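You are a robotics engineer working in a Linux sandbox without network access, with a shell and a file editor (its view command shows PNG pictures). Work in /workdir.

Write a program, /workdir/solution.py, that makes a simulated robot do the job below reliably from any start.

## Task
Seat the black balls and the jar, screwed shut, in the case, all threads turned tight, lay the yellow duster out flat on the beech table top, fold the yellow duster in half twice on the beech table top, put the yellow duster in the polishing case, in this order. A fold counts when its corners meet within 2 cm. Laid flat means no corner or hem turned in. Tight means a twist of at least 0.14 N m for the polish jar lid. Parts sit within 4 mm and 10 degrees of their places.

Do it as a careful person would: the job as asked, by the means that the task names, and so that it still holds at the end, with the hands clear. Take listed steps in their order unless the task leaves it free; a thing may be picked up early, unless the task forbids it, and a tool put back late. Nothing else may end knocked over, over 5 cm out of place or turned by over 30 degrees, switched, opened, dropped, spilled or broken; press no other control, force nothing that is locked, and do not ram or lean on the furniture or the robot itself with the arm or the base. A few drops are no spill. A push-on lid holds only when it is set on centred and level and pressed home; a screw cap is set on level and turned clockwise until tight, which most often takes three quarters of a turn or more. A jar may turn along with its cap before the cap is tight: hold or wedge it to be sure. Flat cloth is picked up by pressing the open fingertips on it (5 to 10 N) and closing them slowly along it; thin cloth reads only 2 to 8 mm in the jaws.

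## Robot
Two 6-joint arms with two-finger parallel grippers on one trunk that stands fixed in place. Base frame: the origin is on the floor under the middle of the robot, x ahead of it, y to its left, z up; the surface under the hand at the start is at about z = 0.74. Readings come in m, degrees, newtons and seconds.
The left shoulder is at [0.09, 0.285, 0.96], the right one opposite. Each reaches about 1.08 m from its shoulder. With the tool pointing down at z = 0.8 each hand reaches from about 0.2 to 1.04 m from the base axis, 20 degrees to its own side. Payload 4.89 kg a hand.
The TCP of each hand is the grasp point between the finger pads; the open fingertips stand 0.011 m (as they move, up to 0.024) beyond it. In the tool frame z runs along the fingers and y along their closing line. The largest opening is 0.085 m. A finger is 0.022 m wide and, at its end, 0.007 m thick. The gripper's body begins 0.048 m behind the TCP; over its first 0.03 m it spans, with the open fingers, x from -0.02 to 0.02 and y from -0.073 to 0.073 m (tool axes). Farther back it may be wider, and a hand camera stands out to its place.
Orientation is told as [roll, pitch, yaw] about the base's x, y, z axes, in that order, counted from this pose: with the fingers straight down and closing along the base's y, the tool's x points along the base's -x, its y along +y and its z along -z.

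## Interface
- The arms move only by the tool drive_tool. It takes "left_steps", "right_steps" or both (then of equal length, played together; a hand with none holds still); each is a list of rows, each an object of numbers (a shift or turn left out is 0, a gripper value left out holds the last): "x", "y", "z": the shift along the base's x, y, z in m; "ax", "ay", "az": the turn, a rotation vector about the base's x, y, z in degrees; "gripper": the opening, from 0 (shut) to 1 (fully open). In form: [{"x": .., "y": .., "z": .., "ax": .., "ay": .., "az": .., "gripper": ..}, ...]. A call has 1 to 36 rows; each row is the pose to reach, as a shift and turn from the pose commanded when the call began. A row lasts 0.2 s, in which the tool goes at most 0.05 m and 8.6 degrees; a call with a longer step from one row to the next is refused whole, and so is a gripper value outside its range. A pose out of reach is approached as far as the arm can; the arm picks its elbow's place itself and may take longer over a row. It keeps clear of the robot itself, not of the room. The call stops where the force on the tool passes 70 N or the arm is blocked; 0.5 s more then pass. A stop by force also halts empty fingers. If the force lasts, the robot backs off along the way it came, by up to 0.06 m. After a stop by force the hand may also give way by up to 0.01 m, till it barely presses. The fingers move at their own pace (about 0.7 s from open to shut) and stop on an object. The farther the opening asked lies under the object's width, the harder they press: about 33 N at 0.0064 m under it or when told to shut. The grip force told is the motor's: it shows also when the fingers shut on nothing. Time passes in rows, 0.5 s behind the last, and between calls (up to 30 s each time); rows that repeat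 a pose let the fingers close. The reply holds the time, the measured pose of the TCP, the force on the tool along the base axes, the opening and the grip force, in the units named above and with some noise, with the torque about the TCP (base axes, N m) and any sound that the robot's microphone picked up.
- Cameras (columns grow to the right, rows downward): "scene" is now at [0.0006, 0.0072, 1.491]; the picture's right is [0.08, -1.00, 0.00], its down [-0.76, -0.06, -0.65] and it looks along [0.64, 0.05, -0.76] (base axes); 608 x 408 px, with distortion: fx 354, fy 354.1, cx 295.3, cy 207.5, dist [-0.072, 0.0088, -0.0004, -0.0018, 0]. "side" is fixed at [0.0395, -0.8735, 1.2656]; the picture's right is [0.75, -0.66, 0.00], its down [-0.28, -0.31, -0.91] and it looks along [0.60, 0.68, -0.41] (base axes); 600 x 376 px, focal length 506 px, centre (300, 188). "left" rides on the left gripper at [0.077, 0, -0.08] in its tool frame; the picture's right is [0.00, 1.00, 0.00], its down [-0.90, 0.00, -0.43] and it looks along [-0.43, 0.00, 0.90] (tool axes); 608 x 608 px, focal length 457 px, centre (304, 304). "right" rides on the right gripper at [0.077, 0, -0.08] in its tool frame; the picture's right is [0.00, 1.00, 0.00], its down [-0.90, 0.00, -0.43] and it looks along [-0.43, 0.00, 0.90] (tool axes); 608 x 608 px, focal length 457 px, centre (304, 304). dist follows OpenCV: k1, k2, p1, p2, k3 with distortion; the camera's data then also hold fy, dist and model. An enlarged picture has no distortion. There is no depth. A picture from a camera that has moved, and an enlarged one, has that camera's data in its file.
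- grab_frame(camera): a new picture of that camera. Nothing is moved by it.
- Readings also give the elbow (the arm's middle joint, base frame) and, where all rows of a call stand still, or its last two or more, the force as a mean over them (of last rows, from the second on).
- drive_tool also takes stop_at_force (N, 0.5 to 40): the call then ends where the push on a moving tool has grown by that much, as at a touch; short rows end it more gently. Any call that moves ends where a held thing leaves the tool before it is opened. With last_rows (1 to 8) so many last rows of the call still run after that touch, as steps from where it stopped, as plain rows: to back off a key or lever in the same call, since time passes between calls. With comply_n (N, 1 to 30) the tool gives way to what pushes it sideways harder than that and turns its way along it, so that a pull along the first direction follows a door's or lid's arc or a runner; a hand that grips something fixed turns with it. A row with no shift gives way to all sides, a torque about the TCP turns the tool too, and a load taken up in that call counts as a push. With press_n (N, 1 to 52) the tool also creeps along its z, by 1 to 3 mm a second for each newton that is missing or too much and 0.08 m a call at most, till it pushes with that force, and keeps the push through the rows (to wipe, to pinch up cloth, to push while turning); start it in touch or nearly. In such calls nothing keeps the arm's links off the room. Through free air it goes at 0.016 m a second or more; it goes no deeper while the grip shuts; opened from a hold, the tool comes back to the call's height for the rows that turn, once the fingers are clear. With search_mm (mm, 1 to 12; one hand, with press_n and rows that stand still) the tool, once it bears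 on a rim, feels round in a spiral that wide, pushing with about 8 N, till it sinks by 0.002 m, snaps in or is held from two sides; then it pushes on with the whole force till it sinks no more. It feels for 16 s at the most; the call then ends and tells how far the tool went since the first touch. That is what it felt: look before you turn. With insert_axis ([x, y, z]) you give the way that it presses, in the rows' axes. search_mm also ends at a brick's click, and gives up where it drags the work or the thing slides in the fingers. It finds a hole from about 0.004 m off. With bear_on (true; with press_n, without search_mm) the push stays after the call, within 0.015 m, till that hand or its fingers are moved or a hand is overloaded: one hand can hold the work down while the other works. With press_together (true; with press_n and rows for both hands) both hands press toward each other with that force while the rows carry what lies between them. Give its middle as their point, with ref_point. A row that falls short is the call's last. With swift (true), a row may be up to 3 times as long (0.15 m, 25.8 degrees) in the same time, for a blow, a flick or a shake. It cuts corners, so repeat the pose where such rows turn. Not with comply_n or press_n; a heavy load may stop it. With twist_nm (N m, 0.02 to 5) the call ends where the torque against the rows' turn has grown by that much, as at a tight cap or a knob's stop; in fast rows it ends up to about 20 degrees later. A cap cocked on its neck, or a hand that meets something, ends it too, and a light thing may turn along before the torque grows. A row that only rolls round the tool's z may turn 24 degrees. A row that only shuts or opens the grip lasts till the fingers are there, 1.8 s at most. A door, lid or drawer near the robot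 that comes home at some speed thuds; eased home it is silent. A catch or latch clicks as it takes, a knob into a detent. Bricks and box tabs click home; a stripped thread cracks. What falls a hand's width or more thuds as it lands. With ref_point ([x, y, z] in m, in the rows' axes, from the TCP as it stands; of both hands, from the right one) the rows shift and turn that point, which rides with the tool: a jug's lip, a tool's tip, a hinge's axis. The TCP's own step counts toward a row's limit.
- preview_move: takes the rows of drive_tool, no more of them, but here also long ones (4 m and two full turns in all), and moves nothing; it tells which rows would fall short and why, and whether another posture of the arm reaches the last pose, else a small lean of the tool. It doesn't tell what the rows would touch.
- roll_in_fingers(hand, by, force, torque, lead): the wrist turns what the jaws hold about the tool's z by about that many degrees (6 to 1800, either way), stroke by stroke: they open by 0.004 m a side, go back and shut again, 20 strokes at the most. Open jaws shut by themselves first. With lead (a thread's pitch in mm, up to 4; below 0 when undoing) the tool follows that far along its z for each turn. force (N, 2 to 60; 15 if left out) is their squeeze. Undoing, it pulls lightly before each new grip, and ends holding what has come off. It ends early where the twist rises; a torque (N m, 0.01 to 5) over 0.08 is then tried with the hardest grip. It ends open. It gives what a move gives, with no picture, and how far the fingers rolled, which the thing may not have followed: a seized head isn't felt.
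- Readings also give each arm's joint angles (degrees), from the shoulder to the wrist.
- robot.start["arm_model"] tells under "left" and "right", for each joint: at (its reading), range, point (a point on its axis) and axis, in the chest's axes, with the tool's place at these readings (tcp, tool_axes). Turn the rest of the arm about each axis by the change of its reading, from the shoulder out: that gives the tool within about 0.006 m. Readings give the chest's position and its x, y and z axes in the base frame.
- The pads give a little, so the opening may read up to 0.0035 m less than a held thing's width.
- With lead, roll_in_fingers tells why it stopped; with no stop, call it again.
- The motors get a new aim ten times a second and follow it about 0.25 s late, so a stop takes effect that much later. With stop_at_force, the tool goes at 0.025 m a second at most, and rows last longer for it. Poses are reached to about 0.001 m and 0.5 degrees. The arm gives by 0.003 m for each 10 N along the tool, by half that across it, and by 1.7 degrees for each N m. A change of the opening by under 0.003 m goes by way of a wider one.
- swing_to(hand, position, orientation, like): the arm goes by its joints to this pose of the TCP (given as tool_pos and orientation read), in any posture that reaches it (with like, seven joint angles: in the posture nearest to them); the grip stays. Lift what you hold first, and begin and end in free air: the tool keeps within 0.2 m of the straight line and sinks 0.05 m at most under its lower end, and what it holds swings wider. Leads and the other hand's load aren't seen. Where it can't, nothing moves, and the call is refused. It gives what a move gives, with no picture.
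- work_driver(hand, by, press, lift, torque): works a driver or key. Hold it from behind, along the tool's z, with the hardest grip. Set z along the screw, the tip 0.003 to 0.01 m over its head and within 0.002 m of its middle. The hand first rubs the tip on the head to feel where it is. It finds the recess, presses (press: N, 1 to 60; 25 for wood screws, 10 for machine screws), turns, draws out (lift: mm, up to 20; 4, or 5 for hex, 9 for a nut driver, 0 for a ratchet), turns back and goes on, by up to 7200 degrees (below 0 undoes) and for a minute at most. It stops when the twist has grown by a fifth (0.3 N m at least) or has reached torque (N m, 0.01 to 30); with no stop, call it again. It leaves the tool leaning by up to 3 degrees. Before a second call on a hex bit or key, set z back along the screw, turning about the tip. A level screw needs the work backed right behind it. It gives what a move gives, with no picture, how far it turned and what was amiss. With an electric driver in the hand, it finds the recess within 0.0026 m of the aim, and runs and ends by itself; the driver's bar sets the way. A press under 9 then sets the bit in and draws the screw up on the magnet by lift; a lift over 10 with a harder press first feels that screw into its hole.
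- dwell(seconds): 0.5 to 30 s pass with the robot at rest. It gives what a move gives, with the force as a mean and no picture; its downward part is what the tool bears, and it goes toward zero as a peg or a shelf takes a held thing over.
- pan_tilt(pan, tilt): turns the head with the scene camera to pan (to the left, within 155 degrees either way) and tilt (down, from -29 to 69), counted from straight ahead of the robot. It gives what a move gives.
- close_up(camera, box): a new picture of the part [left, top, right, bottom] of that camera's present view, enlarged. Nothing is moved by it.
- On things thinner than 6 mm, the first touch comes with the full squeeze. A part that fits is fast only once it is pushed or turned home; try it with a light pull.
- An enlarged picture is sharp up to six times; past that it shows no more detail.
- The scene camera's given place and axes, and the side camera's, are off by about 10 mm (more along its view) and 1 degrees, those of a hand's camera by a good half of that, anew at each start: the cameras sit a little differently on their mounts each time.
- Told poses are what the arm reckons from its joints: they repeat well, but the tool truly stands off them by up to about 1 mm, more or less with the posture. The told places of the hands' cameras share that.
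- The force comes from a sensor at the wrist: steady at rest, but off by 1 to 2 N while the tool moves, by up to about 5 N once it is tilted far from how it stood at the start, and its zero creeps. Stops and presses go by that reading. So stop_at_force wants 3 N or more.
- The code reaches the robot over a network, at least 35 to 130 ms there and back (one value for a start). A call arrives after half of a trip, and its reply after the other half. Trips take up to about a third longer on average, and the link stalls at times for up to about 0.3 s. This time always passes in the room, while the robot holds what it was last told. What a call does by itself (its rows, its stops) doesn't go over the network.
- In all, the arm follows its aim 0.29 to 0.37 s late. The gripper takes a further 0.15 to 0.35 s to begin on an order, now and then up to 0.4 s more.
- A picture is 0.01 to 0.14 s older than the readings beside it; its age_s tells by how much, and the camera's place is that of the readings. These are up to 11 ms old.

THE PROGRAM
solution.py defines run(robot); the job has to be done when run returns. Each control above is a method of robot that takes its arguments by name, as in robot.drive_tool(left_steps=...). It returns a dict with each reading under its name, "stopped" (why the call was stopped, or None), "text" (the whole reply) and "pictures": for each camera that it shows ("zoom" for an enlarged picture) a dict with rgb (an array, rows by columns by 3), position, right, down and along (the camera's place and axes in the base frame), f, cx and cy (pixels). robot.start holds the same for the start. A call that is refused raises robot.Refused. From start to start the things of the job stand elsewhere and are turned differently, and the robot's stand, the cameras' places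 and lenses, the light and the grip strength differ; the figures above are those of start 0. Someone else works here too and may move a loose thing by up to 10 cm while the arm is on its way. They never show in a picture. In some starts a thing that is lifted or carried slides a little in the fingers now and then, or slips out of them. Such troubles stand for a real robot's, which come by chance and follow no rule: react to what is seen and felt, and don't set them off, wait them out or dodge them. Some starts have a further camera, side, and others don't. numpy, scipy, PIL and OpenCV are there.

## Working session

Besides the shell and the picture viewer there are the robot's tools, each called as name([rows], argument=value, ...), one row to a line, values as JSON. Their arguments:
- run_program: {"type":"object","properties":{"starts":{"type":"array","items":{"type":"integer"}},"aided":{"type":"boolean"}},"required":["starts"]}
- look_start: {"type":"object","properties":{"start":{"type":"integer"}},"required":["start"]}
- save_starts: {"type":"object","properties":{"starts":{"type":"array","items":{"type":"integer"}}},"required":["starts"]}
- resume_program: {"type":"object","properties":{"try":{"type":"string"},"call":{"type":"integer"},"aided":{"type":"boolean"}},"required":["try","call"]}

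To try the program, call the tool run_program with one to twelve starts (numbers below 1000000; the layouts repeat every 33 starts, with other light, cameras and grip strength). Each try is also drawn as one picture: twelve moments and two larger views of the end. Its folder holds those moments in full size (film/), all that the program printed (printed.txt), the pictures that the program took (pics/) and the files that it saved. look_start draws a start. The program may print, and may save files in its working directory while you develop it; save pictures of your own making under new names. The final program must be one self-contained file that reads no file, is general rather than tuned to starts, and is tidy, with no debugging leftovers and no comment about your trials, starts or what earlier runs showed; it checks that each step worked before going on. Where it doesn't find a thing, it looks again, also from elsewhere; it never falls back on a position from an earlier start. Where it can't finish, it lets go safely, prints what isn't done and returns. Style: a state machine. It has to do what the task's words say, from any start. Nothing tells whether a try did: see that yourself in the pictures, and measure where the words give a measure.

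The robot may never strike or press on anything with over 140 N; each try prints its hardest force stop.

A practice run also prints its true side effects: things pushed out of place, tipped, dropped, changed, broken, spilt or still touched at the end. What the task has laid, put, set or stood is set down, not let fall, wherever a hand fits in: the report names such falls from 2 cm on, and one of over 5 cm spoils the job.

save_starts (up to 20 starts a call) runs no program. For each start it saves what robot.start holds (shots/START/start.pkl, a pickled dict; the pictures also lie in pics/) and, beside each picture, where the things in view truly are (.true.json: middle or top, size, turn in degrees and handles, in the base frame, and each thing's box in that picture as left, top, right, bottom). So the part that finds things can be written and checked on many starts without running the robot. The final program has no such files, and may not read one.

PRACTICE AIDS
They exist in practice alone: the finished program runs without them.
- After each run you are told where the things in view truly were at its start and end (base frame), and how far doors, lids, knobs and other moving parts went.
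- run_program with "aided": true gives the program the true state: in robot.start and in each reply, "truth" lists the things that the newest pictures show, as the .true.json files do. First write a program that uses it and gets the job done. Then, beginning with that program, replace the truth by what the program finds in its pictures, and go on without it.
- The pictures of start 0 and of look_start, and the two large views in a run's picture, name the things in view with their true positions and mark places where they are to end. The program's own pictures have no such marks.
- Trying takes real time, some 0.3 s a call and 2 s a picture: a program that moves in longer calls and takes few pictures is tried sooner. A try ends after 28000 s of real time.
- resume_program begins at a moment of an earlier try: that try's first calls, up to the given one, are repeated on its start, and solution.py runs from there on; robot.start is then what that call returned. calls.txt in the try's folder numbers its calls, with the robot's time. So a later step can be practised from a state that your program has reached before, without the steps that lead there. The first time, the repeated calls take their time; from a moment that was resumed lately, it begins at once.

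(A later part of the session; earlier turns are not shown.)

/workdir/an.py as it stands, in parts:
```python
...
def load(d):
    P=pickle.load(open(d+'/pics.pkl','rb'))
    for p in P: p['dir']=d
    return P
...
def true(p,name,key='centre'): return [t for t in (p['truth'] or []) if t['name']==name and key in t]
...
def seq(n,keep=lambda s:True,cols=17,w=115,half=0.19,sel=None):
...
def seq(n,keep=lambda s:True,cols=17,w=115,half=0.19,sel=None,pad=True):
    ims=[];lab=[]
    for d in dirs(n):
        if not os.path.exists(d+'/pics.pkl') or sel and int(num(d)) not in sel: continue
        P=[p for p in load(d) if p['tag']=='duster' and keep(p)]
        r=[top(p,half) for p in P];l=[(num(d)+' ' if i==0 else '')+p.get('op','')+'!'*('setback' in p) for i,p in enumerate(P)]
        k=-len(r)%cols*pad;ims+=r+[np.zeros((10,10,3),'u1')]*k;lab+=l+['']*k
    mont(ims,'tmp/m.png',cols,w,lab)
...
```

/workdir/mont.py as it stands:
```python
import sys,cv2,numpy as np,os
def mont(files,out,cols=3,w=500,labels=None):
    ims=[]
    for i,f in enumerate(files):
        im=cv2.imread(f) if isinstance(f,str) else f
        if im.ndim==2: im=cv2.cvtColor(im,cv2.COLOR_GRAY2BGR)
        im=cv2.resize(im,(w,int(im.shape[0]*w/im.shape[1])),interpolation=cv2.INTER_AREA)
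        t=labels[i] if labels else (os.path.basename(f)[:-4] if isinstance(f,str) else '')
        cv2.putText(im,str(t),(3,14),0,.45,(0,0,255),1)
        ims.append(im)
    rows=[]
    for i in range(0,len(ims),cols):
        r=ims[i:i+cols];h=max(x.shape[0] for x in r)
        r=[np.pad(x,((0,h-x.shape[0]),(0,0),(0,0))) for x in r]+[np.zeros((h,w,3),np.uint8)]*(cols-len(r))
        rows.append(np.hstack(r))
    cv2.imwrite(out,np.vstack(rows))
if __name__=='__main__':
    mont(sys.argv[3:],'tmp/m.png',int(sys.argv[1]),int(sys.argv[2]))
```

View /workdir/tmp/m.png

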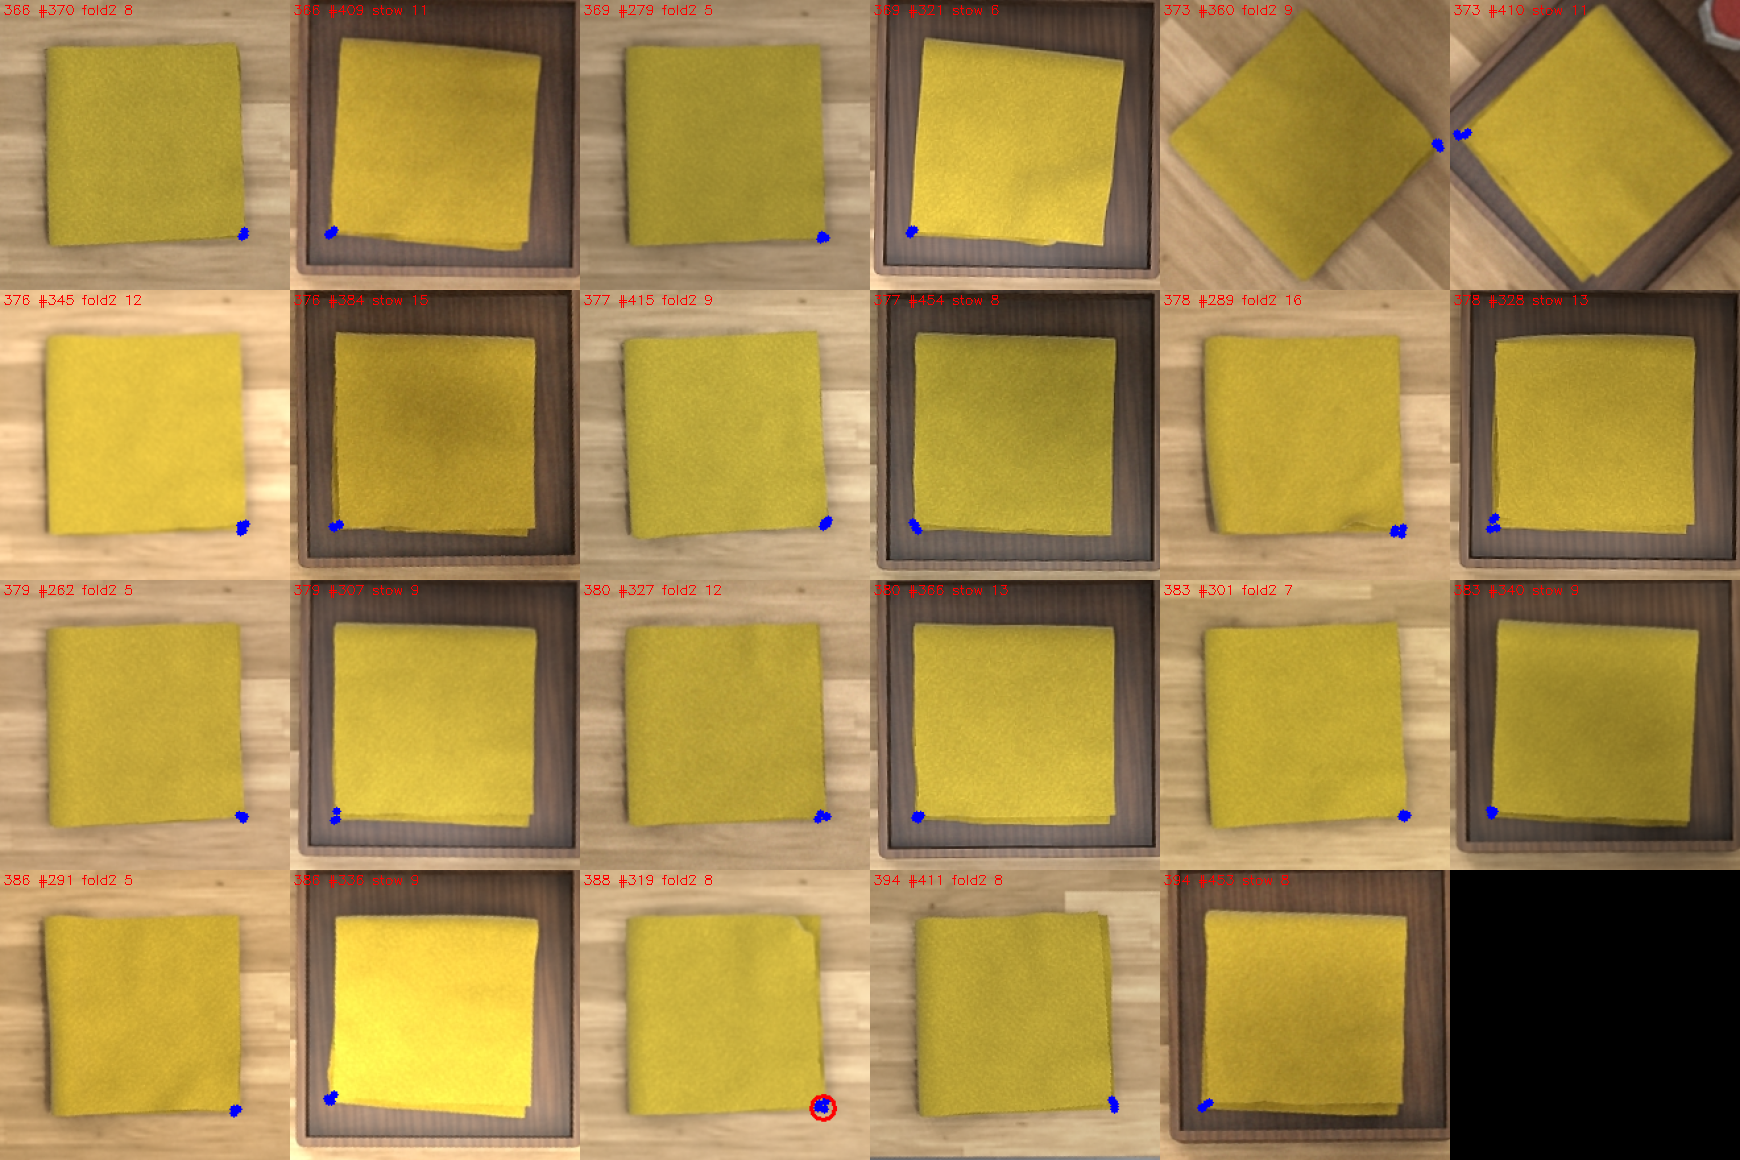

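```bash
cd /workdir && cp -r src old/src_0940 && grep -v TRUE runs/078_start394/log.txt | awk '/STATE BALLS/{f=1} /STATE JAR/{f=0} f' | grep -v "grab_frame\|dwell" | cut -c1-210 | head -130; python3 - <<'E'
from an import *
d='/workdir/runs/078_start394'
P=[p for p in load(d) if 'ball' in (p['tag'] or '')]
for p in P: print(p['n'],p['tag'],[np.round(t['centre'],4) for t in true(p,'black ball')])
mont([cv2.imdecode(p['pic']['rgb'],1)[...,::-1] for p in P],'tmp/m.png',6,300,['%d %s'%(p['n'],p['tag']) for p in P])
E
```

```text
#39 t71.0 STATE BALLS
#40 t75.8   . drive_tool {'left_steps': 11, 'right_steps': 11} l [0.5236, 0.5442, 1.0394] [31.3, -0.1, 0.1] w 0.0851 g 0.0000 F [-0.1, 0.3, -0.5] Tz 0.0100 r [0.9677, -0.1863, 0.9092] [6.3, 10.2, 0.9] w 0.0851 
#42 t76.9 case [0.9134, -0.1848] 0.4194 0.6880
#43 t81.0   . drive_tool {'left_steps': 9, 'right_steps': 9} l [0.5237, 0.5441, 1.0401] [31.2, -0.1, 0.1] w 0.0851 g 0.1000 F [0.2, 0.5, 0.2] Tz 0.0200 r [0.692, -0.197, 0.9102] [7.8, 0.1, 0.1] w 0.0851 g 0.000
#45 t82.1 grasp ball [0.6858, -0.1974, 0.0] right -29.5806 0.4194 22 0.0000
#46 t86.2   . drive_tool {'left_steps': 8, 'right_steps': 8} l [0.5235, 0.544, 1.0403] [31.2, -0.1, -0.1] w 0.0291 g 0.0000 F [-0.3, 0.9, -0.5] Tz 0.0100 r [0.6776, -0.1931, 0.8281] [-29.5, 19.0, -11.0] w 0.029
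#47 t86.2 hover [0.6854, -0.1967, 0.0]
#48 t87.8   . drive_tool {'right_steps': 2} r [0.6778, -0.1921, 0.7978] [-29.5, 19.0, -10.6] w 0.0291 g 0.1000 F [0.0, 0.3, 0.3] Tz 0.0200 
#49 t90.1   . drive_tool {'right_steps': 8, 'stop_at_force': 5} r [0.6776, -0.1919, 0.7684] [-29.5, 19.4, -11.1] w 0.0291 g 0.1000 F [0.3, -0.2, 0.3] Tz 0.0100 
#50 t92.2   . drive_tool {'right_steps': 4} r [0.6776, -0.192, 0.7683] [-29.5, 19.4, -11.1] w 0.0122 g 36.3000 F [0.0, -0.5, 0.6] Tz 0.0300 
#52 t97.0   . drive_tool {'right_steps': 29} r [0.8754, -0.1432, 0.7974] [-11.3, 21.3, -4.3] w 0.0000 g 28.7000 F [0.4, 0.5, 0.8] Tz -0.0400 stopped in row 20 (right hand): the held thing left the tool; the com
#52 t97.0 NOTE setback stopped in row 20 (right hand): the held thing left the tool; the commanded pose is now the measured one
#53 t98.3   . drive_tool {'right_steps': 3} r [0.876, -0.1434, 0.7978] [-11.4, 21.2, -4.3] w 0.0160 g 0.0000 F [-0.4, 0.2, -0.7] Tz -0.0100 
#54 t99.6   . drive_tool {'right_steps': 3} r [0.8751, -0.1435, 0.8402] [-11.4, 21.2, -4.3] w 0.0160 g 0.0000 F [0.2, 0.0, -0.6] Tz -0.0100 
#54 t99.6 STATE BALLS
#55 t101.3   . drive_tool {'left_steps': 5, 'right_steps': 5} l [0.5237, 0.5438, 1.0404] [31.3, 0.0, 0.0] w 0.0851 g 0.0000 F [-0.7, 0.5, -0.2] Tz 0.0100 r [0.9673, -0.1876, 0.9082] [6.1, 10.0, 1.0] w 0.0851 g 
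#57 t102.4 case [0.9132, -0.1846] 0.3648 0.6796
#58 t106.7   . drive_tool {'left_steps': 9, 'right_steps': 9} l [0.5235, 0.5438, 1.0397] [31.3, 0.0, 0.0] w 0.0851 g 0.0000 F [-0.4, -0.1, -0.1] Tz 0.0200 r [0.6918, -0.1974, 0.91] [7.8, 0.5, 0.2] w 0.0851 g 0.
#61 t111.8   . drive_tool {'left_steps': 15, 'right_steps': 15} l [0.7633, 0.0704, 0.9096] [-16.6, 0.1, -0.0] w 0.0851 g 0.1000 F [-0.2, 0.6, -0.6] Tz 0.0100 r [0.5233, -0.5445, 1.0399] [-30.7, -0.1, 0.3] w 0.0
#63 t112.9 grasp ball [0.7589, 0.0731, 0.0] right 30.3648 0.3648 22 0.0000
#64 t119.5   . drive_tool {'left_steps': 18, 'right_steps': 18} l [0.5231, 0.544, 1.0401] [30.8, 0.0, 0.0] w 0.0288 g 0.0000 F [-0.3, 0.1, -0.9] Tz 0.0100 r [0.7511, 0.0691, 0.8285] [30.4, 19.0, 11.0] w 0.0291 
#65 t119.5 hover [0.7583, 0.073, 0.0]
#66 t120.8   . drive_tool {'right_steps': 2} r [0.7507, 0.0686, 0.7981] [30.4, 19.0, 11.0] w 0.0291 g 0.1000 F [0.4, 0.7, 0.7] Tz -0.0200 
#67 t123.1   . drive_tool {'right_steps': 8, 'stop_at_force': 5} r [0.7505, 0.0686, 0.7686] [30.4, 19.0, 11.0] w 0.0291 g 0.1000 F [1.1, 0.9, 0.8] Tz -0.0100 
#68 t125.6   . drive_tool {'right_steps': 4} r [0.7505, 0.0687, 0.7724] [30.4, 19.3, 11.2] w 0.0000 g 25.7000 F [-0.9, -0.9, 7.4] Tz 0.0000 
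#68 t125.6 NOTE setback the ball is not held as it should be
#69 t126.9   . drive_tool {'right_steps': 3} r [0.7506, 0.0678, 0.7703] [30.3, 18.9, 11.1] w 0.0160 g 0.0000 F [0.7, 1.1, 0.2] Tz -0.0400 
#70 t128.4   . drive_tool {'right_steps': 4} r [0.7506, 0.068, 0.84] [30.3, 18.9, 11.1] w 0.0160 g 0.1000 F [0.9, 0.8, 0.1] Tz -0.0200 
#70 t128.4 STATE BALLS
#71 t131.1   . drive_tool {'left_steps': 10, 'right_steps': 10} l [0.5235, 0.5436, 1.0402] [31.2, 0.0, 0.0] w 0.0851 g 0.0000 F [0.0, 1.0, -0.7] Tz 0.0100 r [0.9672, -0.1876, 0.9086] [6.5, 9.8, 1.2] w 0.0851 g 
#73 t132.2 case [0.9137, -0.185] 0.3684 0.6870
#74 t136.4   . drive_tool {'left_steps': 9, 'right_steps': 9} l [0.5235, 0.5441, 1.0401] [31.2, 0.0, 0.0] w 0.0851 g 0.1000 F [-0.1, 0.6, -0.7] Tz 0.0000 r [0.6911, -0.1976, 0.9098] [7.7, 0.2, -0.1] w 0.0851 g 
#77 t142.5   . drive_tool {'left_steps': 15, 'right_steps': 15} l [0.764, 0.0714, 0.9099] [-16.3, -0.3, 0.2] w 0.0851 g 0.1000 F [-0.1, 0.0, -0.4] Tz 0.0200 r [0.5243, -0.5439, 1.0406] [-31.0, 0.0, 0.2] w 0.085
#79 t143.6 grasp ball [0.7696, 0.0717, 0.0] right 30.3684 0.3684 22 0.0000
#80 t150.5   . drive_tool {'left_steps': 18, 'right_steps': 18} l [0.5233, 0.5432, 1.0403] [31.2, 0.2, 0.1] w 0.0291 g 0.1000 F [-0.4, 0.5, -0.2] Tz 0.0200 r [0.7615, 0.0672, 0.828] [30.3, 19.0, 11.2] w 0.0291 
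#81 t150.5 hover [0.7695, 0.0719, 0.0]
#82 t151.9   . drive_tool {'right_steps': 2} r [0.7609, 0.0672, 0.7989] [30.3, 19.0, 11.2] w 0.0291 g 0.1000 F [-0.2, 0.8, 0.4] Tz -0.0500 
#83 t154.4   . drive_tool {'right_steps': 8, 'stop_at_force': 5} r [0.762, 0.0672, 0.7675] [30.3, 19.1, 10.7] w 0.0291 g 0.2000 F [0.5, 0.2, 0.4] Tz -0.0100 
#84 t156.7   . drive_tool {'right_steps': 4} r [0.762, 0.0673, 0.7721] [30.4, 19.3, 10.8] w 0.0000 g 27.9000 F [1.0, 1.4, 1.3] Tz -0.0400 stopped in row 4 (right hand): the held thing left the tool; the command
#84 t156.7 NOTE setback the ball is not held as it should be
#85 t157.9   . drive_tool {'right_steps': 3} r [0.7618, 0.0674, 0.7741] [30.4, 19.3, 10.8] w 0.0160 g 0.1000 F [0.2, 1.0, 0.1] Tz -0.0500 
#86 t159.4   . drive_tool {'right_steps': 4} r [0.7616, 0.0674, 0.8394] [30.4, 19.3, 10.8] w 0.0160 g 0.0000 F [0.2, 1.1, -0.8] Tz -0.0700 
#86 t159.4 STATE BALLS
#87 t163.0   . drive_tool {'left_steps': 10, 'right_steps': 10} l [0.5232, 0.5436, 1.0396] [31.2, 0.2, 0.1] w 0.0848 g 0.0000 F [-0.1, -0.6, -0.3] Tz 0.0100 r [0.9687, -0.1873, 0.9086] [6.2, 10.1, 1.1] w 0.0848
#89 t164.1 case [0.9135, -0.1849] 0.3578 0.6907
#90 t168.1   . drive_tool {'left_steps': 9, 'right_steps': 9} l [0.5236, 0.5439, 1.0403] [31.2, -0.4, 0.0] w 0.0848 g 0.1000 F [0.0, 0.3, -0.8] Tz 0.0200 r [0.6911, -0.1976, 0.9096] [7.8, -0.1, -0.0] w 0.0848 g
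#93 t173.4   . drive_tool {'left_steps': 15, 'right_steps': 15} l [0.7635, 0.0709, 0.9099] [-16.6, 0.1, -0.2] w 0.0848 g 0.0000 F [-0.1, -0.2, -0.6] Tz 0.0000 r [0.5233, -0.5447, 1.04] [-31.2, 0.0, 0.2] w 0.084
#95 t174.5 grasp ball [0.7776, 0.0714, 0.0] right 30.3578 0.3578 22 0.0000
#96 t181.1   . drive_tool {'left_steps': 18, 'right_steps': 18} l [0.5234, 0.5435, 1.0405] [31.4, -0.2, -0.2] w 0.0288 g 0.1000 F [0.0, 0.0, 0.1] Tz 0.0000 r [0.7698, 0.0671, 0.8291] [30.1, 18.9, 11.0] w 0.0291
#97 t181.1 hover [0.7775, 0.0717, 0.0]
#98 t182.6   . drive_tool {'right_steps': 2} r [0.77, 0.0668, 0.799] [30.6, 19.3, 11.1] w 0.0291 g 0.1000 F [0.2, 0.4, 0.6] Tz -0.0200 
#99 t184.9   . drive_tool {'right_steps': 8, 'stop_at_force': 5} r [0.7694, 0.0675, 0.7683] [30.6, 18.9, 11.1] w 0.0288 g 0.0000 F [1.1, 1.0, 0.0] Tz -0.0100 
#100 t186.9   . drive_tool {'right_steps': 4} r [0.7693, 0.0677, 0.7721] [30.6, 19.1, 11.3] w 0.0000 g 24.9000 F [-0.8, 0.4, 7.9] Tz -0.0100 
#100 t186.9 NOTE setback the ball is not held as it should be
#101 t188.2   . drive_tool {'right_steps': 3} r [0.7692, 0.0677, 0.7709] [30.1, 18.7, 11.3] w 0.0160 g 0.7000 F [-0.6, 1.5, 2.0] Tz -0.0400 
#102 t189.7   . drive_tool {'right_steps': 4} r [0.7692, 0.0675, 0.8395] [30.1, 18.6, 11.1] w 0.0160 g 0.1000 F [1.0, 1.2, 0.1] Tz -0.0500 
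#102 t189.7 STATE BALLS
#103 t193.3   . drive_tool {'left_steps': 10, 'right_steps': 10} l [0.5233, 0.5443, 1.0396] [31.4, -0.2, 0.3] w 0.0851 g 0.0000 F [-0.1, 0.7, -0.5] Tz 0.0300 r [0.9673, -0.1868, 0.9082] [6.4, 10.2, 1.1] w 0.085
#105 t194.4 case [0.9138, -0.185] 0.3982 0.6882
#106 t198.2   . drive_tool {'left_steps': 9, 'right_steps': 9} l [0.5233, 0.5441, 1.0404] [30.9, 0.3, 0.2] w 0.0851 g 0.1000 F [0.2, 0.4, -0.5] Tz 0.0300 r [0.6916, -0.1972, 0.9098] [8.0, -0.1, -0.3] w 0.0851 g
#109 t203.4   . drive_tool {'left_steps': 15, 'right_steps': 15} l [0.7634, 0.0701, 0.9104] [-16.4, -0.3, -0.2] w 0.0851 g 0.1000 F [0.4, 1.0, -0.2] Tz 0.0100 r [0.5236, -0.5441, 1.0398] [-31.1, 0.1, -0.1] w 0.
#111 t204.6 grasp ball [0.7787, 0.0801, 0.0] right 30.3982 0.3982 22 0.0000
#112 t210.4   . drive_tool {'left_steps': 18, 'right_steps': 18} l [0.5236, 0.5441, 1.0399] [31.1, 0.2, 0.1] w 0.0288 g 0.0000 F [0.3, 0.5, -0.7] Tz 0.0200 r [0.7706, 0.0756, 0.8283] [30.0, 18.9, 11.5] w 0.0288
#113 t210.4 hover [0.7793, 0.0804, 0.0]
#114 t211.8   . drive_tool {'right_steps': 2} r [0.7715, 0.0757, 0.7985] [30.5, 18.8, 11.2] w 0.0288 g 0.1000 F [-0.1, 0.7, 0.3] Tz -0.0300 
#115 t214.1   . drive_tool {'right_steps': 8, 'stop_at_force': 5} r [0.7716, 0.0759, 0.7683] [30.5, 18.8, 11.2] w 0.0288 g 0.1000 F [0.2, 1.0, -0.1] Tz -0.0300 
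#116 t216.4   . drive_tool {'right_steps': 4} r [0.7718, 0.0757, 0.7682] [30.6, 19.0, 11.1] w 0.0125 g 35.6000 F [0.7, 1.0, 0.5] Tz -0.0200 
#118 t222.4   . drive_tool {'right_steps': 26} r [0.9959, -0.1143, 0.7932] [0.3, 22.1, -0.2] w 0.0125 g 35.3000 F [0.2, -0.5, -0.2] Tz 0.0400 
#119 t222.4 slide [0.0, 0.0] 0.7489
#120 t224.4   . drive_tool {'right_steps': 11, 'stop_at_force': 4.0} r [0.9961, -0.1142, 0.7864] [0.4, 22.1, -0.1] w 0.0125 g 35.8000 F [0.2, 0.4, 0.5] Tz -0.0200 stopped in row 5 (right hand): the force on the
#121 t226.3   . drive_tool {'right_steps': 2} r [0.9961, -0.1142, 0.7864] [0.3, 22.1, -0.2] w 0.0269 g 0.1000 F [0.3, -0.2, 0.2] Tz 0.0100 
#122 t227.6   . drive_tool {'right_steps': 3} r [0.9962, -0.1141, 0.8254] [0.3, 22.1, -0.2] w 0.0269 g 0.0000 F [1.0, 0.2, 0.2] Tz -0.0200 
#122 t227.6 STATE BALLS
#123 t229.3   . drive_tool {'left_steps': 5, 'right_steps': 5} l [0.5239, 0.5437, 1.0401] [31.1, 0.2, 0.1] w 0.0851 g 0.0000 F [-0.3, 1.0, -0.3] Tz 0.0200 r [0.9676, -0.1876, 0.9094] [6.0, 10.0, 1.3] w 0.0851 g
#125 t230.4 case [0.9136, -0.1851] 0.4222 0.6865
#126 t234.3   . drive_tool {'left_steps': 9, 'right_steps': 9} l [0.5235, 0.5439, 1.0401] [31.1, 0.2, 0.1] w 0.0851 g 0.0000 F [-0.3, 0.3, -0.3] Tz 0.0000 r [0.6916, -0.1966, 0.9102] [7.8, -0.1, -0.0] w 0.0851 
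#129 t240.2   . drive_tool {'left_steps': 15, 'right_steps': 15} l [0.7632, 0.0708, 0.9097] [-16.1, -0.2, 0.3] w 0.0851 g 0.0000 F [0.0, 0.6, -0.6] Tz 0.0100 r [0.5233, -0.5451, 1.0404] [-31.0, -0.1, -0.1] w 0.
#132 t243.4   . drive_tool {'left_steps': 3, 'right_steps': 3} l [0.7653, 0.0709, 0.91] [-16.6, -0.2, -0.3] w 0.0851 g 0.1000 F [-0.2, 0.3, -0.8] Tz 0.0000 r [0.5232, -0.5454, 1.0404] [-31.0, -0.1, -0.1] w 0.08
#135 t248.7   . drive_tool {'left_steps': 15, 'right_steps': 15} l [0.524, 0.544, 1.0407] [31.0, -0.3, 0.1] w 0.0851 g 0.0000 F [0.0, 0.7, -0.9] Tz 0.0100 r [0.693, -0.1956, 0.9097] [7.5, 0.3, 0.2] w 0.0851 g 0
#138 t253.9   . drive_tool {'left_steps': 12, 'right_steps': 12} l [0.7537, 0.4418, 1.189] [13.2, 0.0, -0.2] w 0.0851 g 0.1000 F [0.0, 0.5, 0.0] Tz 0.0200 r [0.5232, -0.5444, 1.0403] [-31.0, -0.1, -0.0] w 0.085
#141 t258.1   . drive_tool {'left_steps': 10, 'right_steps': 10} l [0.7547, 0.1169, 1.189] [-13.6, 0.3, 0.1] w 0.0851 g 0.0000 F [-0.3, 0.5, 0.0] Tz 0.0200 r [0.5244, -0.5443, 1.0401] [-31.0, -0.1, -0.0] w 0.08
#144 t262.9   . drive_tool {'left_steps': 14, 'right_steps': 14} l [0.5242, 0.5438, 1.0404] [31.5, -0.2, -0.3] w 0.0851 g 0.1000 F [-0.1, -0.1, -0.3] Tz 0.0200 r [0.7544, -0.233, 1.189] [3.8, -0.2, 0.2] w 0.085
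#146 t263.9 case [0.9134, -0.1841] 0.4401 0.5196
#147 t268.9   . drive_tool {'left_steps': 10, 'right_steps': 10} l [0.5238, 0.5439, 1.0401] [31.4, -0.1, -0.2] w 0.0851 g 0.1000 F [0.2, 0.4, -0.3] Tz 0.0100 r [0.9365, -0.168, 0.9096] [7.6, 6.2, 0.5] w 0.0851 
#149 t270.0 grasp ball [0.9471, -0.1661, 0.005] right 0.4401 0.4401 12 0.0000
#150 t272.9   . drive_tool {'left_steps': 4, 'right_steps': 4} l [0.5236, 0.5451, 1.0401] [30.8, 0.4, 0.3] w 0.0288 g 0.1000 F [-0.4, 0.5, -0.7] Tz 0.0000 r [0.9424, -0.1664, 0.8329] [0.8, 11.9, 0.3] w 0.0288 g
#151 t272.9 hover [0.9477, -0.1659, 0.005]
#152 t274.4   . drive_tool {'right_steps': 2} r [0.9421, -0.1654, 0.8025] [0.3, 11.9, 0.2] w 0.0288 g 0.1000 F [-0.1, 0.4, -0.4] Tz -0.0100 
#153 t276.9   . drive_tool {'right_steps': 8, 'stop_at_force': 5} r [0.9431, -0.1661, 0.7727] [0.3, 11.9, 0.2] w 0.0288 g 0.0000 F [-0.6, 0.3, 0.1] Tz 0.0100 
#154 t278.9   . drive_tool {'right_steps': 4} r [0.9431, -0.1661, 0.7727] [0.3, 11.9, 0.2] w 0.0128 g 36.1000 F [-0.4, 0.1, 0.0] Tz 0.0100 
#156 t283.4   . drive_tool {'right_steps': 14} r [1.0016, -0.2542, 0.792] [0.4, 12.4, -0.3] w 0.0128 g 35.6000 F [-0.6, 0.4, 0.0] Tz -0.0200 
#157 t283.4 slide [0.0, 0.0] 0.8263
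#158 t285.2   . drive_tool {'right_steps': 11, 'stop_at_force': 4.0} r [1.0014, -0.2541, 0.7858] [0.4, 12.4, -0.3] w 0.0128 g 36.1000 F [-1.0, 0.2, 1.0] Tz 0.0000 stopped in row 5 (right hand): the force on the
#159 t287.3   . drive_tool {'right_steps': 2} r [1.0013, -0.254, 0.7857] [0.4, 12.4, -0.3] w 0.0272 g 0.1000 F [-0.3, 0.0, 0.0] Tz 0.0100 
#160 t288.6   . drive_tool {'right_steps': 3} r [1.0013, -0.254, 0.825] [0.4, 12.3, -0.3] w 0.0272 g 0.1000 F [-0.3, 0.3, -0.4] Tz -0.0300 
#160 t288.6 STATE BALLS
#161 t290.5   . drive_tool {'left_steps': 5, 'right_steps': 5} l [0.5234, 0.5439, 1.04] [31.4, -0.1, -0.2] w 0.0851 g 0.1000 F [-0.4, 0.3, -0.7] Tz 0.0200 r [0.9674, -0.1855, 0.9091] [6.3, 9.8, 1.2] w 0.0851 g 
#163 t291.6 case [0.9135, -0.1846] 0.3236 0.6851
45 find ball [array([ 0.685, -0.198,  0.746]), array([0.759, 0.073, 0.746])]
47 hover ball [array([ 0.685, -0.198,  0.746]), array([0.759, 0.073, 0.746])]
51 held ball [array([ 0.686, -0.197,  0.747]), array([0.759, 0.073, 0.746])]
60 find ball [array([ 0.947, -0.167,  0.751]), array([0.759, 0.073, 0.746])]
63 find ball [array([ 0.947, -0.167,  0.751]), array([0.759, 0.073, 0.746])]
65 hover ball [array([ 0.947, -0.167,  0.751]), array([0.759, 0.073, 0.746])]
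76 find ball [array([ 0.947, -0.167,  0.751]), array([0.77 , 0.072, 0.746])]
79 find ball [array([ 0.947, -0.167,  0.751]), array([0.77 , 0.072, 0.746])]
81 hover ball [array([ 0.947, -0.167,  0.751]), array([0.77 , 0.072, 0.746])]
92 find ball [array([ 0.947, -0.167,  0.751]), array([0.778, 0.071, 0.746])]
95 find ball [array([ 0.947, -0.167,  0.751]), array([0.778, 0.071, 0.746])]
97 hover ball [array([ 0.947, -0.167,  0.751]), array([0.778, 0.071, 0.746])]
108 find ball [array([ 0.947, -0.167,  0.751]), array([0.78 , 0.08 , 0.746])]
111 find ball [array([ 0.947, -0.167,  0.751]), array([0.78 , 0.08 , 0.746])]
113 hover ball [array([ 0.947, -0.167,  0.751]), array([0.78 , 0.08 , 0.746])]
117 held ball [array([ 0.947, -0.167,  0.751]), array([0.78 , 0.079, 0.746])]
119 brought ball [array([ 0.947, -0.167,  0.751]), array([ 1.005, -0.115,  0.772])]
128 find ball [array([ 0.947, -0.167,  0.751]), array([ 1.005, -0.115,  0.762])]
131 find ball [array([ 0.947, -0.167,  0.751]), array([ 1.005, -0.115,  0.762])]
134 find ball [array([ 0.947, -0.167,  0.751]), array([ 1.005, -0.115,  0.762])]
137 find ball [array([ 0.947, -0.167,  0.751]), array([ 1.005, -0.115,  0.762])]
149 find ball [array([ 0.947, -0.167,  0.751]), array([ 1.005, -0.115,  0.762])]
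151 hover ball [array([ 0.947, -0.167,  0.751]), array([ 1.005, -0.115,  0.762])]
155 held ball [array([ 0.947, -0.167,  0.751]), array([ 1.005, -0.115,  0.762])]
157 brought ball [array([ 1.005, -0.255,  0.77 ]), array([ 1.005, -0.115,  0.762])]
```

View /workdir/tmp/m.png

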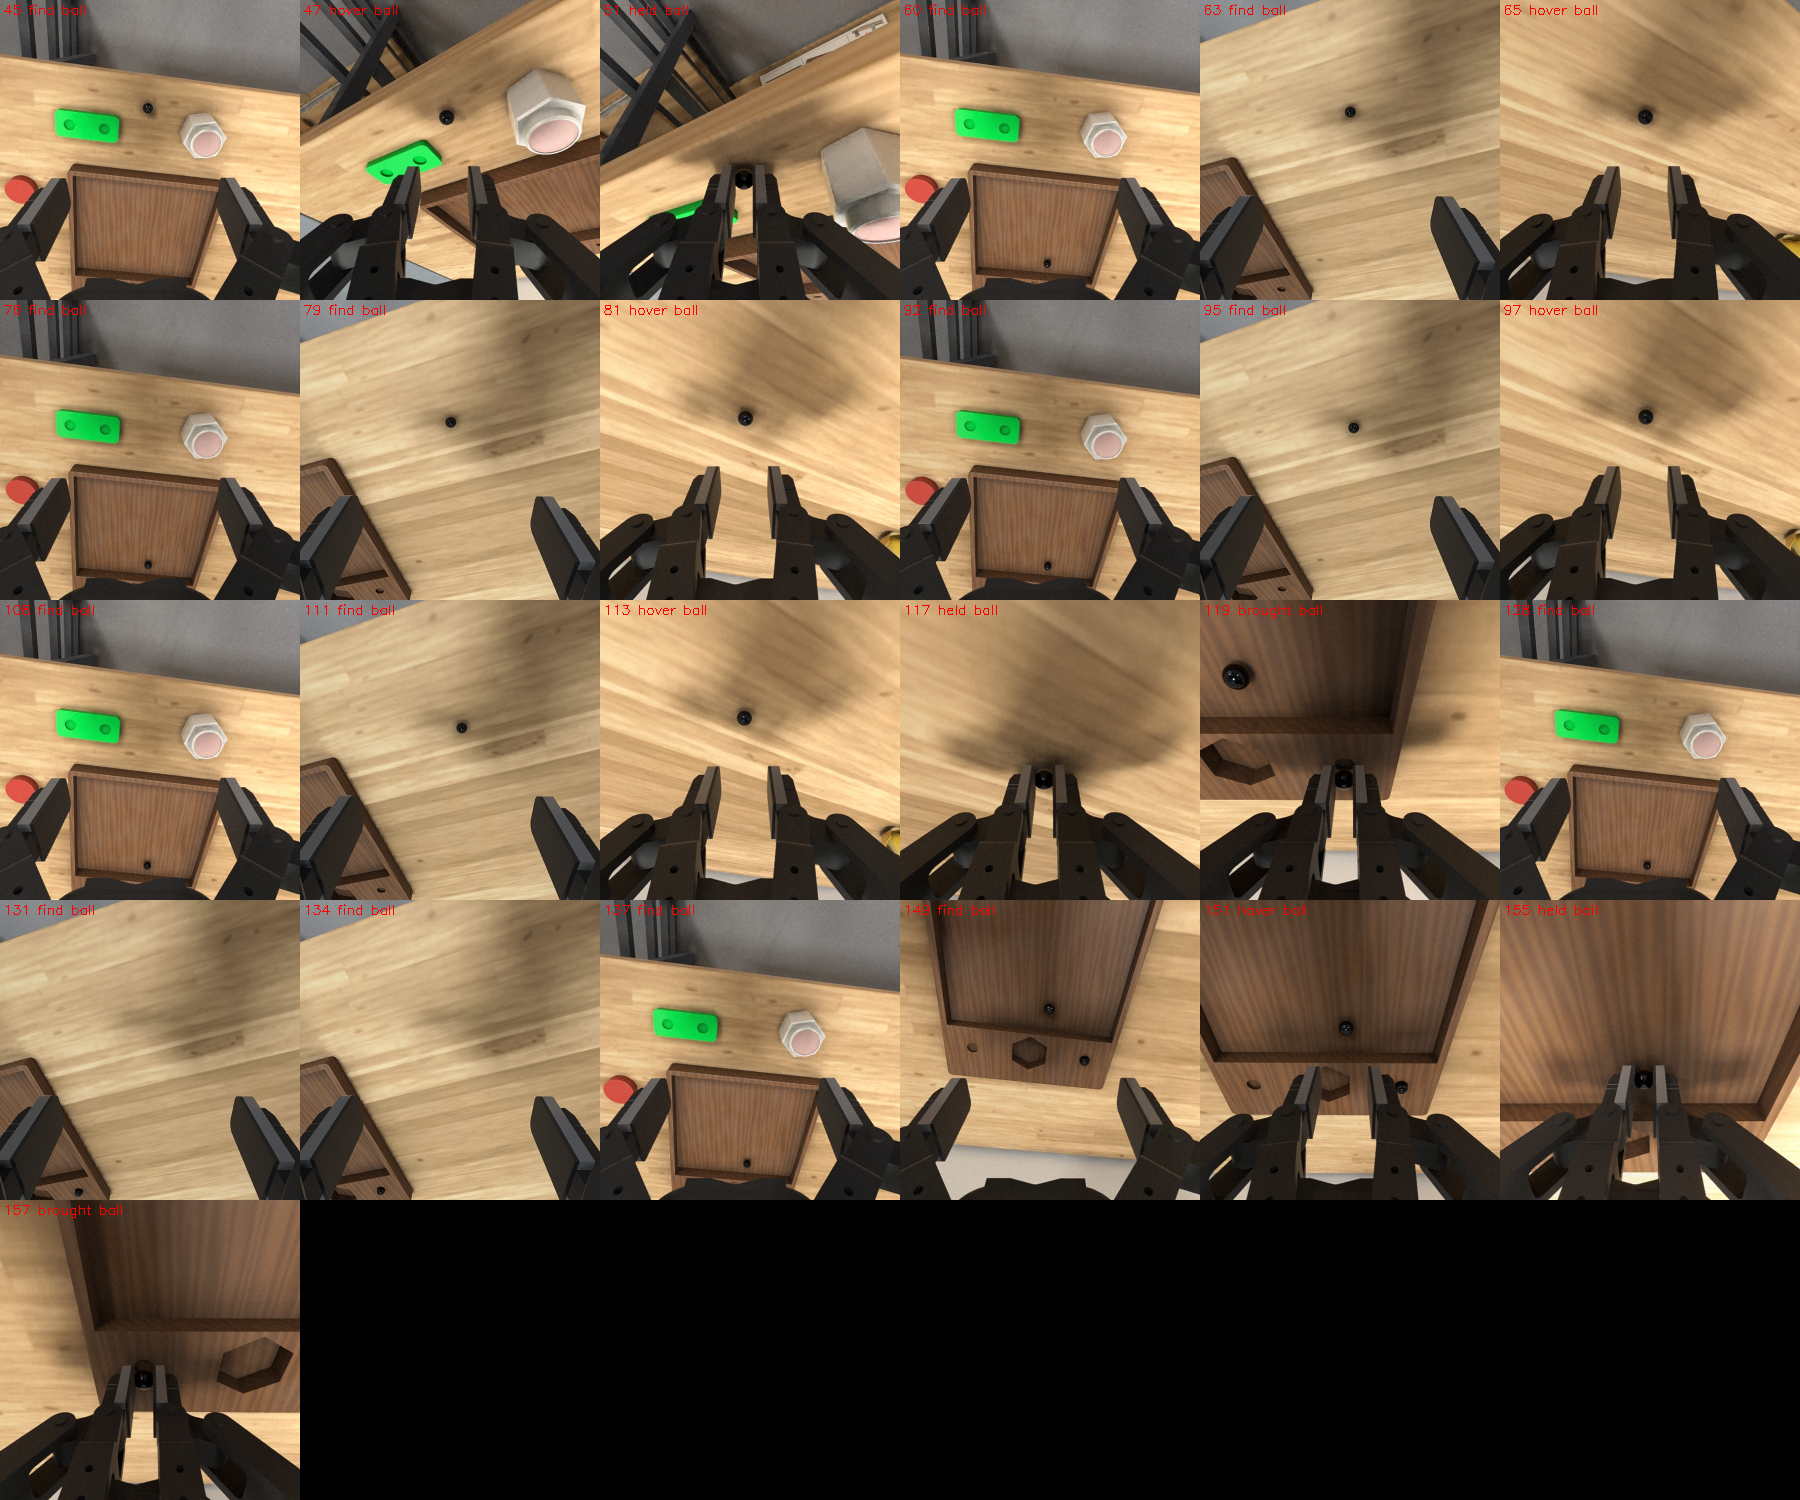

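```bash
cd /workdir && sed -n 55,153p src/d_parts.py; python3 - <<'E'
from an import *
seq(78,keep=lambda p:p['folds']==0,cols=10,w=190,half=.19,sel=[377,388,378],pad=False)
E
```

```text
                return case
    return None


def ball_mask(plan):
    ground = ndimage.grey_closing(plan.light, size=int(0.02 / plan.scale))
    black = (plan.light < -0.8) & (plan.red + plan.yellow < -0.2) & (plan.red > -0.5)
    return ndimage.binary_fill_holes(black | (ground > -0.5) & (plan.light < ground - 0.7))


def polish_mask(plan):
    return (plan.light > -1.7) & (abs(plan.red - 0.04) < 0.125) & (plan.yellow < -0.15)


def glaze_mask(plan):
    return (plan.light > -0.7) & (plan.yellow < -0.15)


def lid_mask(plan):
    return plan.red > 0.33


# A part is found by a round mark of one colour: its mask, its radius, and how high over the part's foot it lies.
# The fingers take the part where it has this width, with their tips at this height over its foot.
# Seated, its foot is at this height and its mark shows within this play of the seat.
Part = namedtuple("Part", "name mask radius mark height width tips seated play")
BALL = Part("ball", ball_mask, 0.0057, 0.007, 2 * BALL_RADIUS, 2 * BALL_RADIUS, 0.0018, 0.0156, 0.0045)
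JAR = Part("jar", polish_mask, POLISH_RADIUS, JAR_HEIGHT, JAR_HEIGHT, JAR_FLATS, 0.019, 0.005, 0.0035)
FALLEN_JAR = Part("fallen jar", glaze_mask, 0.027, JAR_FLATS / 2, JAR_FLATS, 0.047, 0.012, 0.0, 0.0)
LID = Part("lid", lid_mask, LID_RADIUS, 0.0105, LID_HEIGHT, 2 * LID_RADIUS, 0.0025, 0.045, 0.006)


def find_marks(view, part, centre, half, foot=0.0):
    """The places, nearest the centre first, where a view shows such a part, if its foot is at this height."""
    plan = Plan(view, centre, half, min(half / 250, 0.001), foot + part.mark)
    places = []
    for outline in plan.blobs(plan.seen & part.mask(plan), speck=0.5 * part.radius, crack=0.002):
        size = np.sqrt(area(outline) / np.pi)
        place = centroid(outline)
        spokes = np.linalg.norm(outline - place, axis=1)
        if 0.7 < size / part.radius < 1.35 and spokes.min() > 0.55 * spokes.max():
            around = ring(place, 1.15 * size + 0.001)
            walled = plan.at((plan.red < -0.08) & (plan.light > -1.5), around).mean() > 0.25
            if plan.at(plan.seen, around).all() and (walled or part is not JAR):
                places.append(place)
    return sorted(places, key=lambda place: distance(place, centre[:2]))


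def on_rest(view, place):
    """Whether a ball lies on the green rest."""
    plan = Plan(view, place, 0.03, 0.001, BALL_RADIUS)
    return plan.at(plan.red < -0.55, ring(place, 0.012)).mean() > 0.5


def jar_agreement(plan, height, *solids):
    """How well some convex solids, each given by its corners, cover what is pale in a plan drawn at this height."""
    covered = [plan.inside(hull(plan.view.ground(plan.view.project(solid), height))) for solid in solids]
    return np.clip(-(plan.yellow[np.any(covered, axis=0)] + 0.12) / 0.08, -1, 1).sum()


def jar_corner(view, place):
    """The bearing of one of the six corners of the standing jar."""
    height = place[2] + JAR_SHOULDER
    plan = Plan(view, place, 0.05, 0.0003, height)
    bodies = (np.vstack([above(hexagon(place, JAR_FLATS, angle), level) for level in (place[2], height)])
              for angle in range(60))
    agreements = [jar_agreement(plan, height, body) for body in bodies]
    return float(np.argmax(ndimage.gaussian_filter1d(agreements, 2.0, mode="wrap")))


def fallen_jar_frame(view, place):
    """The middle of the body of the jar that lies on a flat, with x toward its neck."""
    height = place[2] + JAR_FLATS / 2
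    plan = Plan(view, place, 0.06, 0.0005, height)
    body = np.array([(x, *point) for x in (0, JAR_SHOULDER) for point in hexagon((0, 0), JAR_FLATS, 0)])
    neck = np.array([(x, *point) for x in (0, JAR_HEIGHT) for point in ring((0, 0), NECK_RADIUS)])

    def placed(trial):
        return Frame(place[:2] + trial[:2] / 3000, trial[2])

    def misfit(trial):
        return -jar_agreement(plan, height, *(np.c_[placed(trial).to_base(solid[:, :2] - (JAR_SHOULDER / 2, 0)),
                                                    TABLE_Z + height + solid[:, 2]] for solid in (body, neck)))

    simplexes = (np.vstack([np.zeros(3), 12 * np.eye(3)]) + angle * UP for angle in range(0, 360, 30))
    fits = [minimize(misfit, simplex[0], method="Nelder-Mead", options={"initial_simplex": simplex, "maxfev": 100})
            for simplex in simplexes]
    return placed(min(fits, key=lambda fit: fit.fun).x)


def slide_between(before, after, rim, search=30):
    """By how many pixels a held part, with this rim in the first view, has moved in the second."""
    first, second = (np.float32(np.pad(tones(view.rgb) * (0.15, 1, 1), [(search, search)] * 2 + [(0, 0)], "edge"))
                     for view in (before, after))
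    left, top, width, height = cv2.boundingRect(before.project(rim))
    fit = cv2.matchTemplate(second[top:, left:][:height + 2 * search, :width + 2 * search],
                            first[top + search:, left + search:][:height, :width], cv2.TM_CCOEFF_NORMED)
    DBG.log("slide", np.subtract(cv2.minMaxLoc(fit)[3], search), fit.max())  #DBG
    return distance(cv2.minMaxLoc(fit)[3], (search, search))
```

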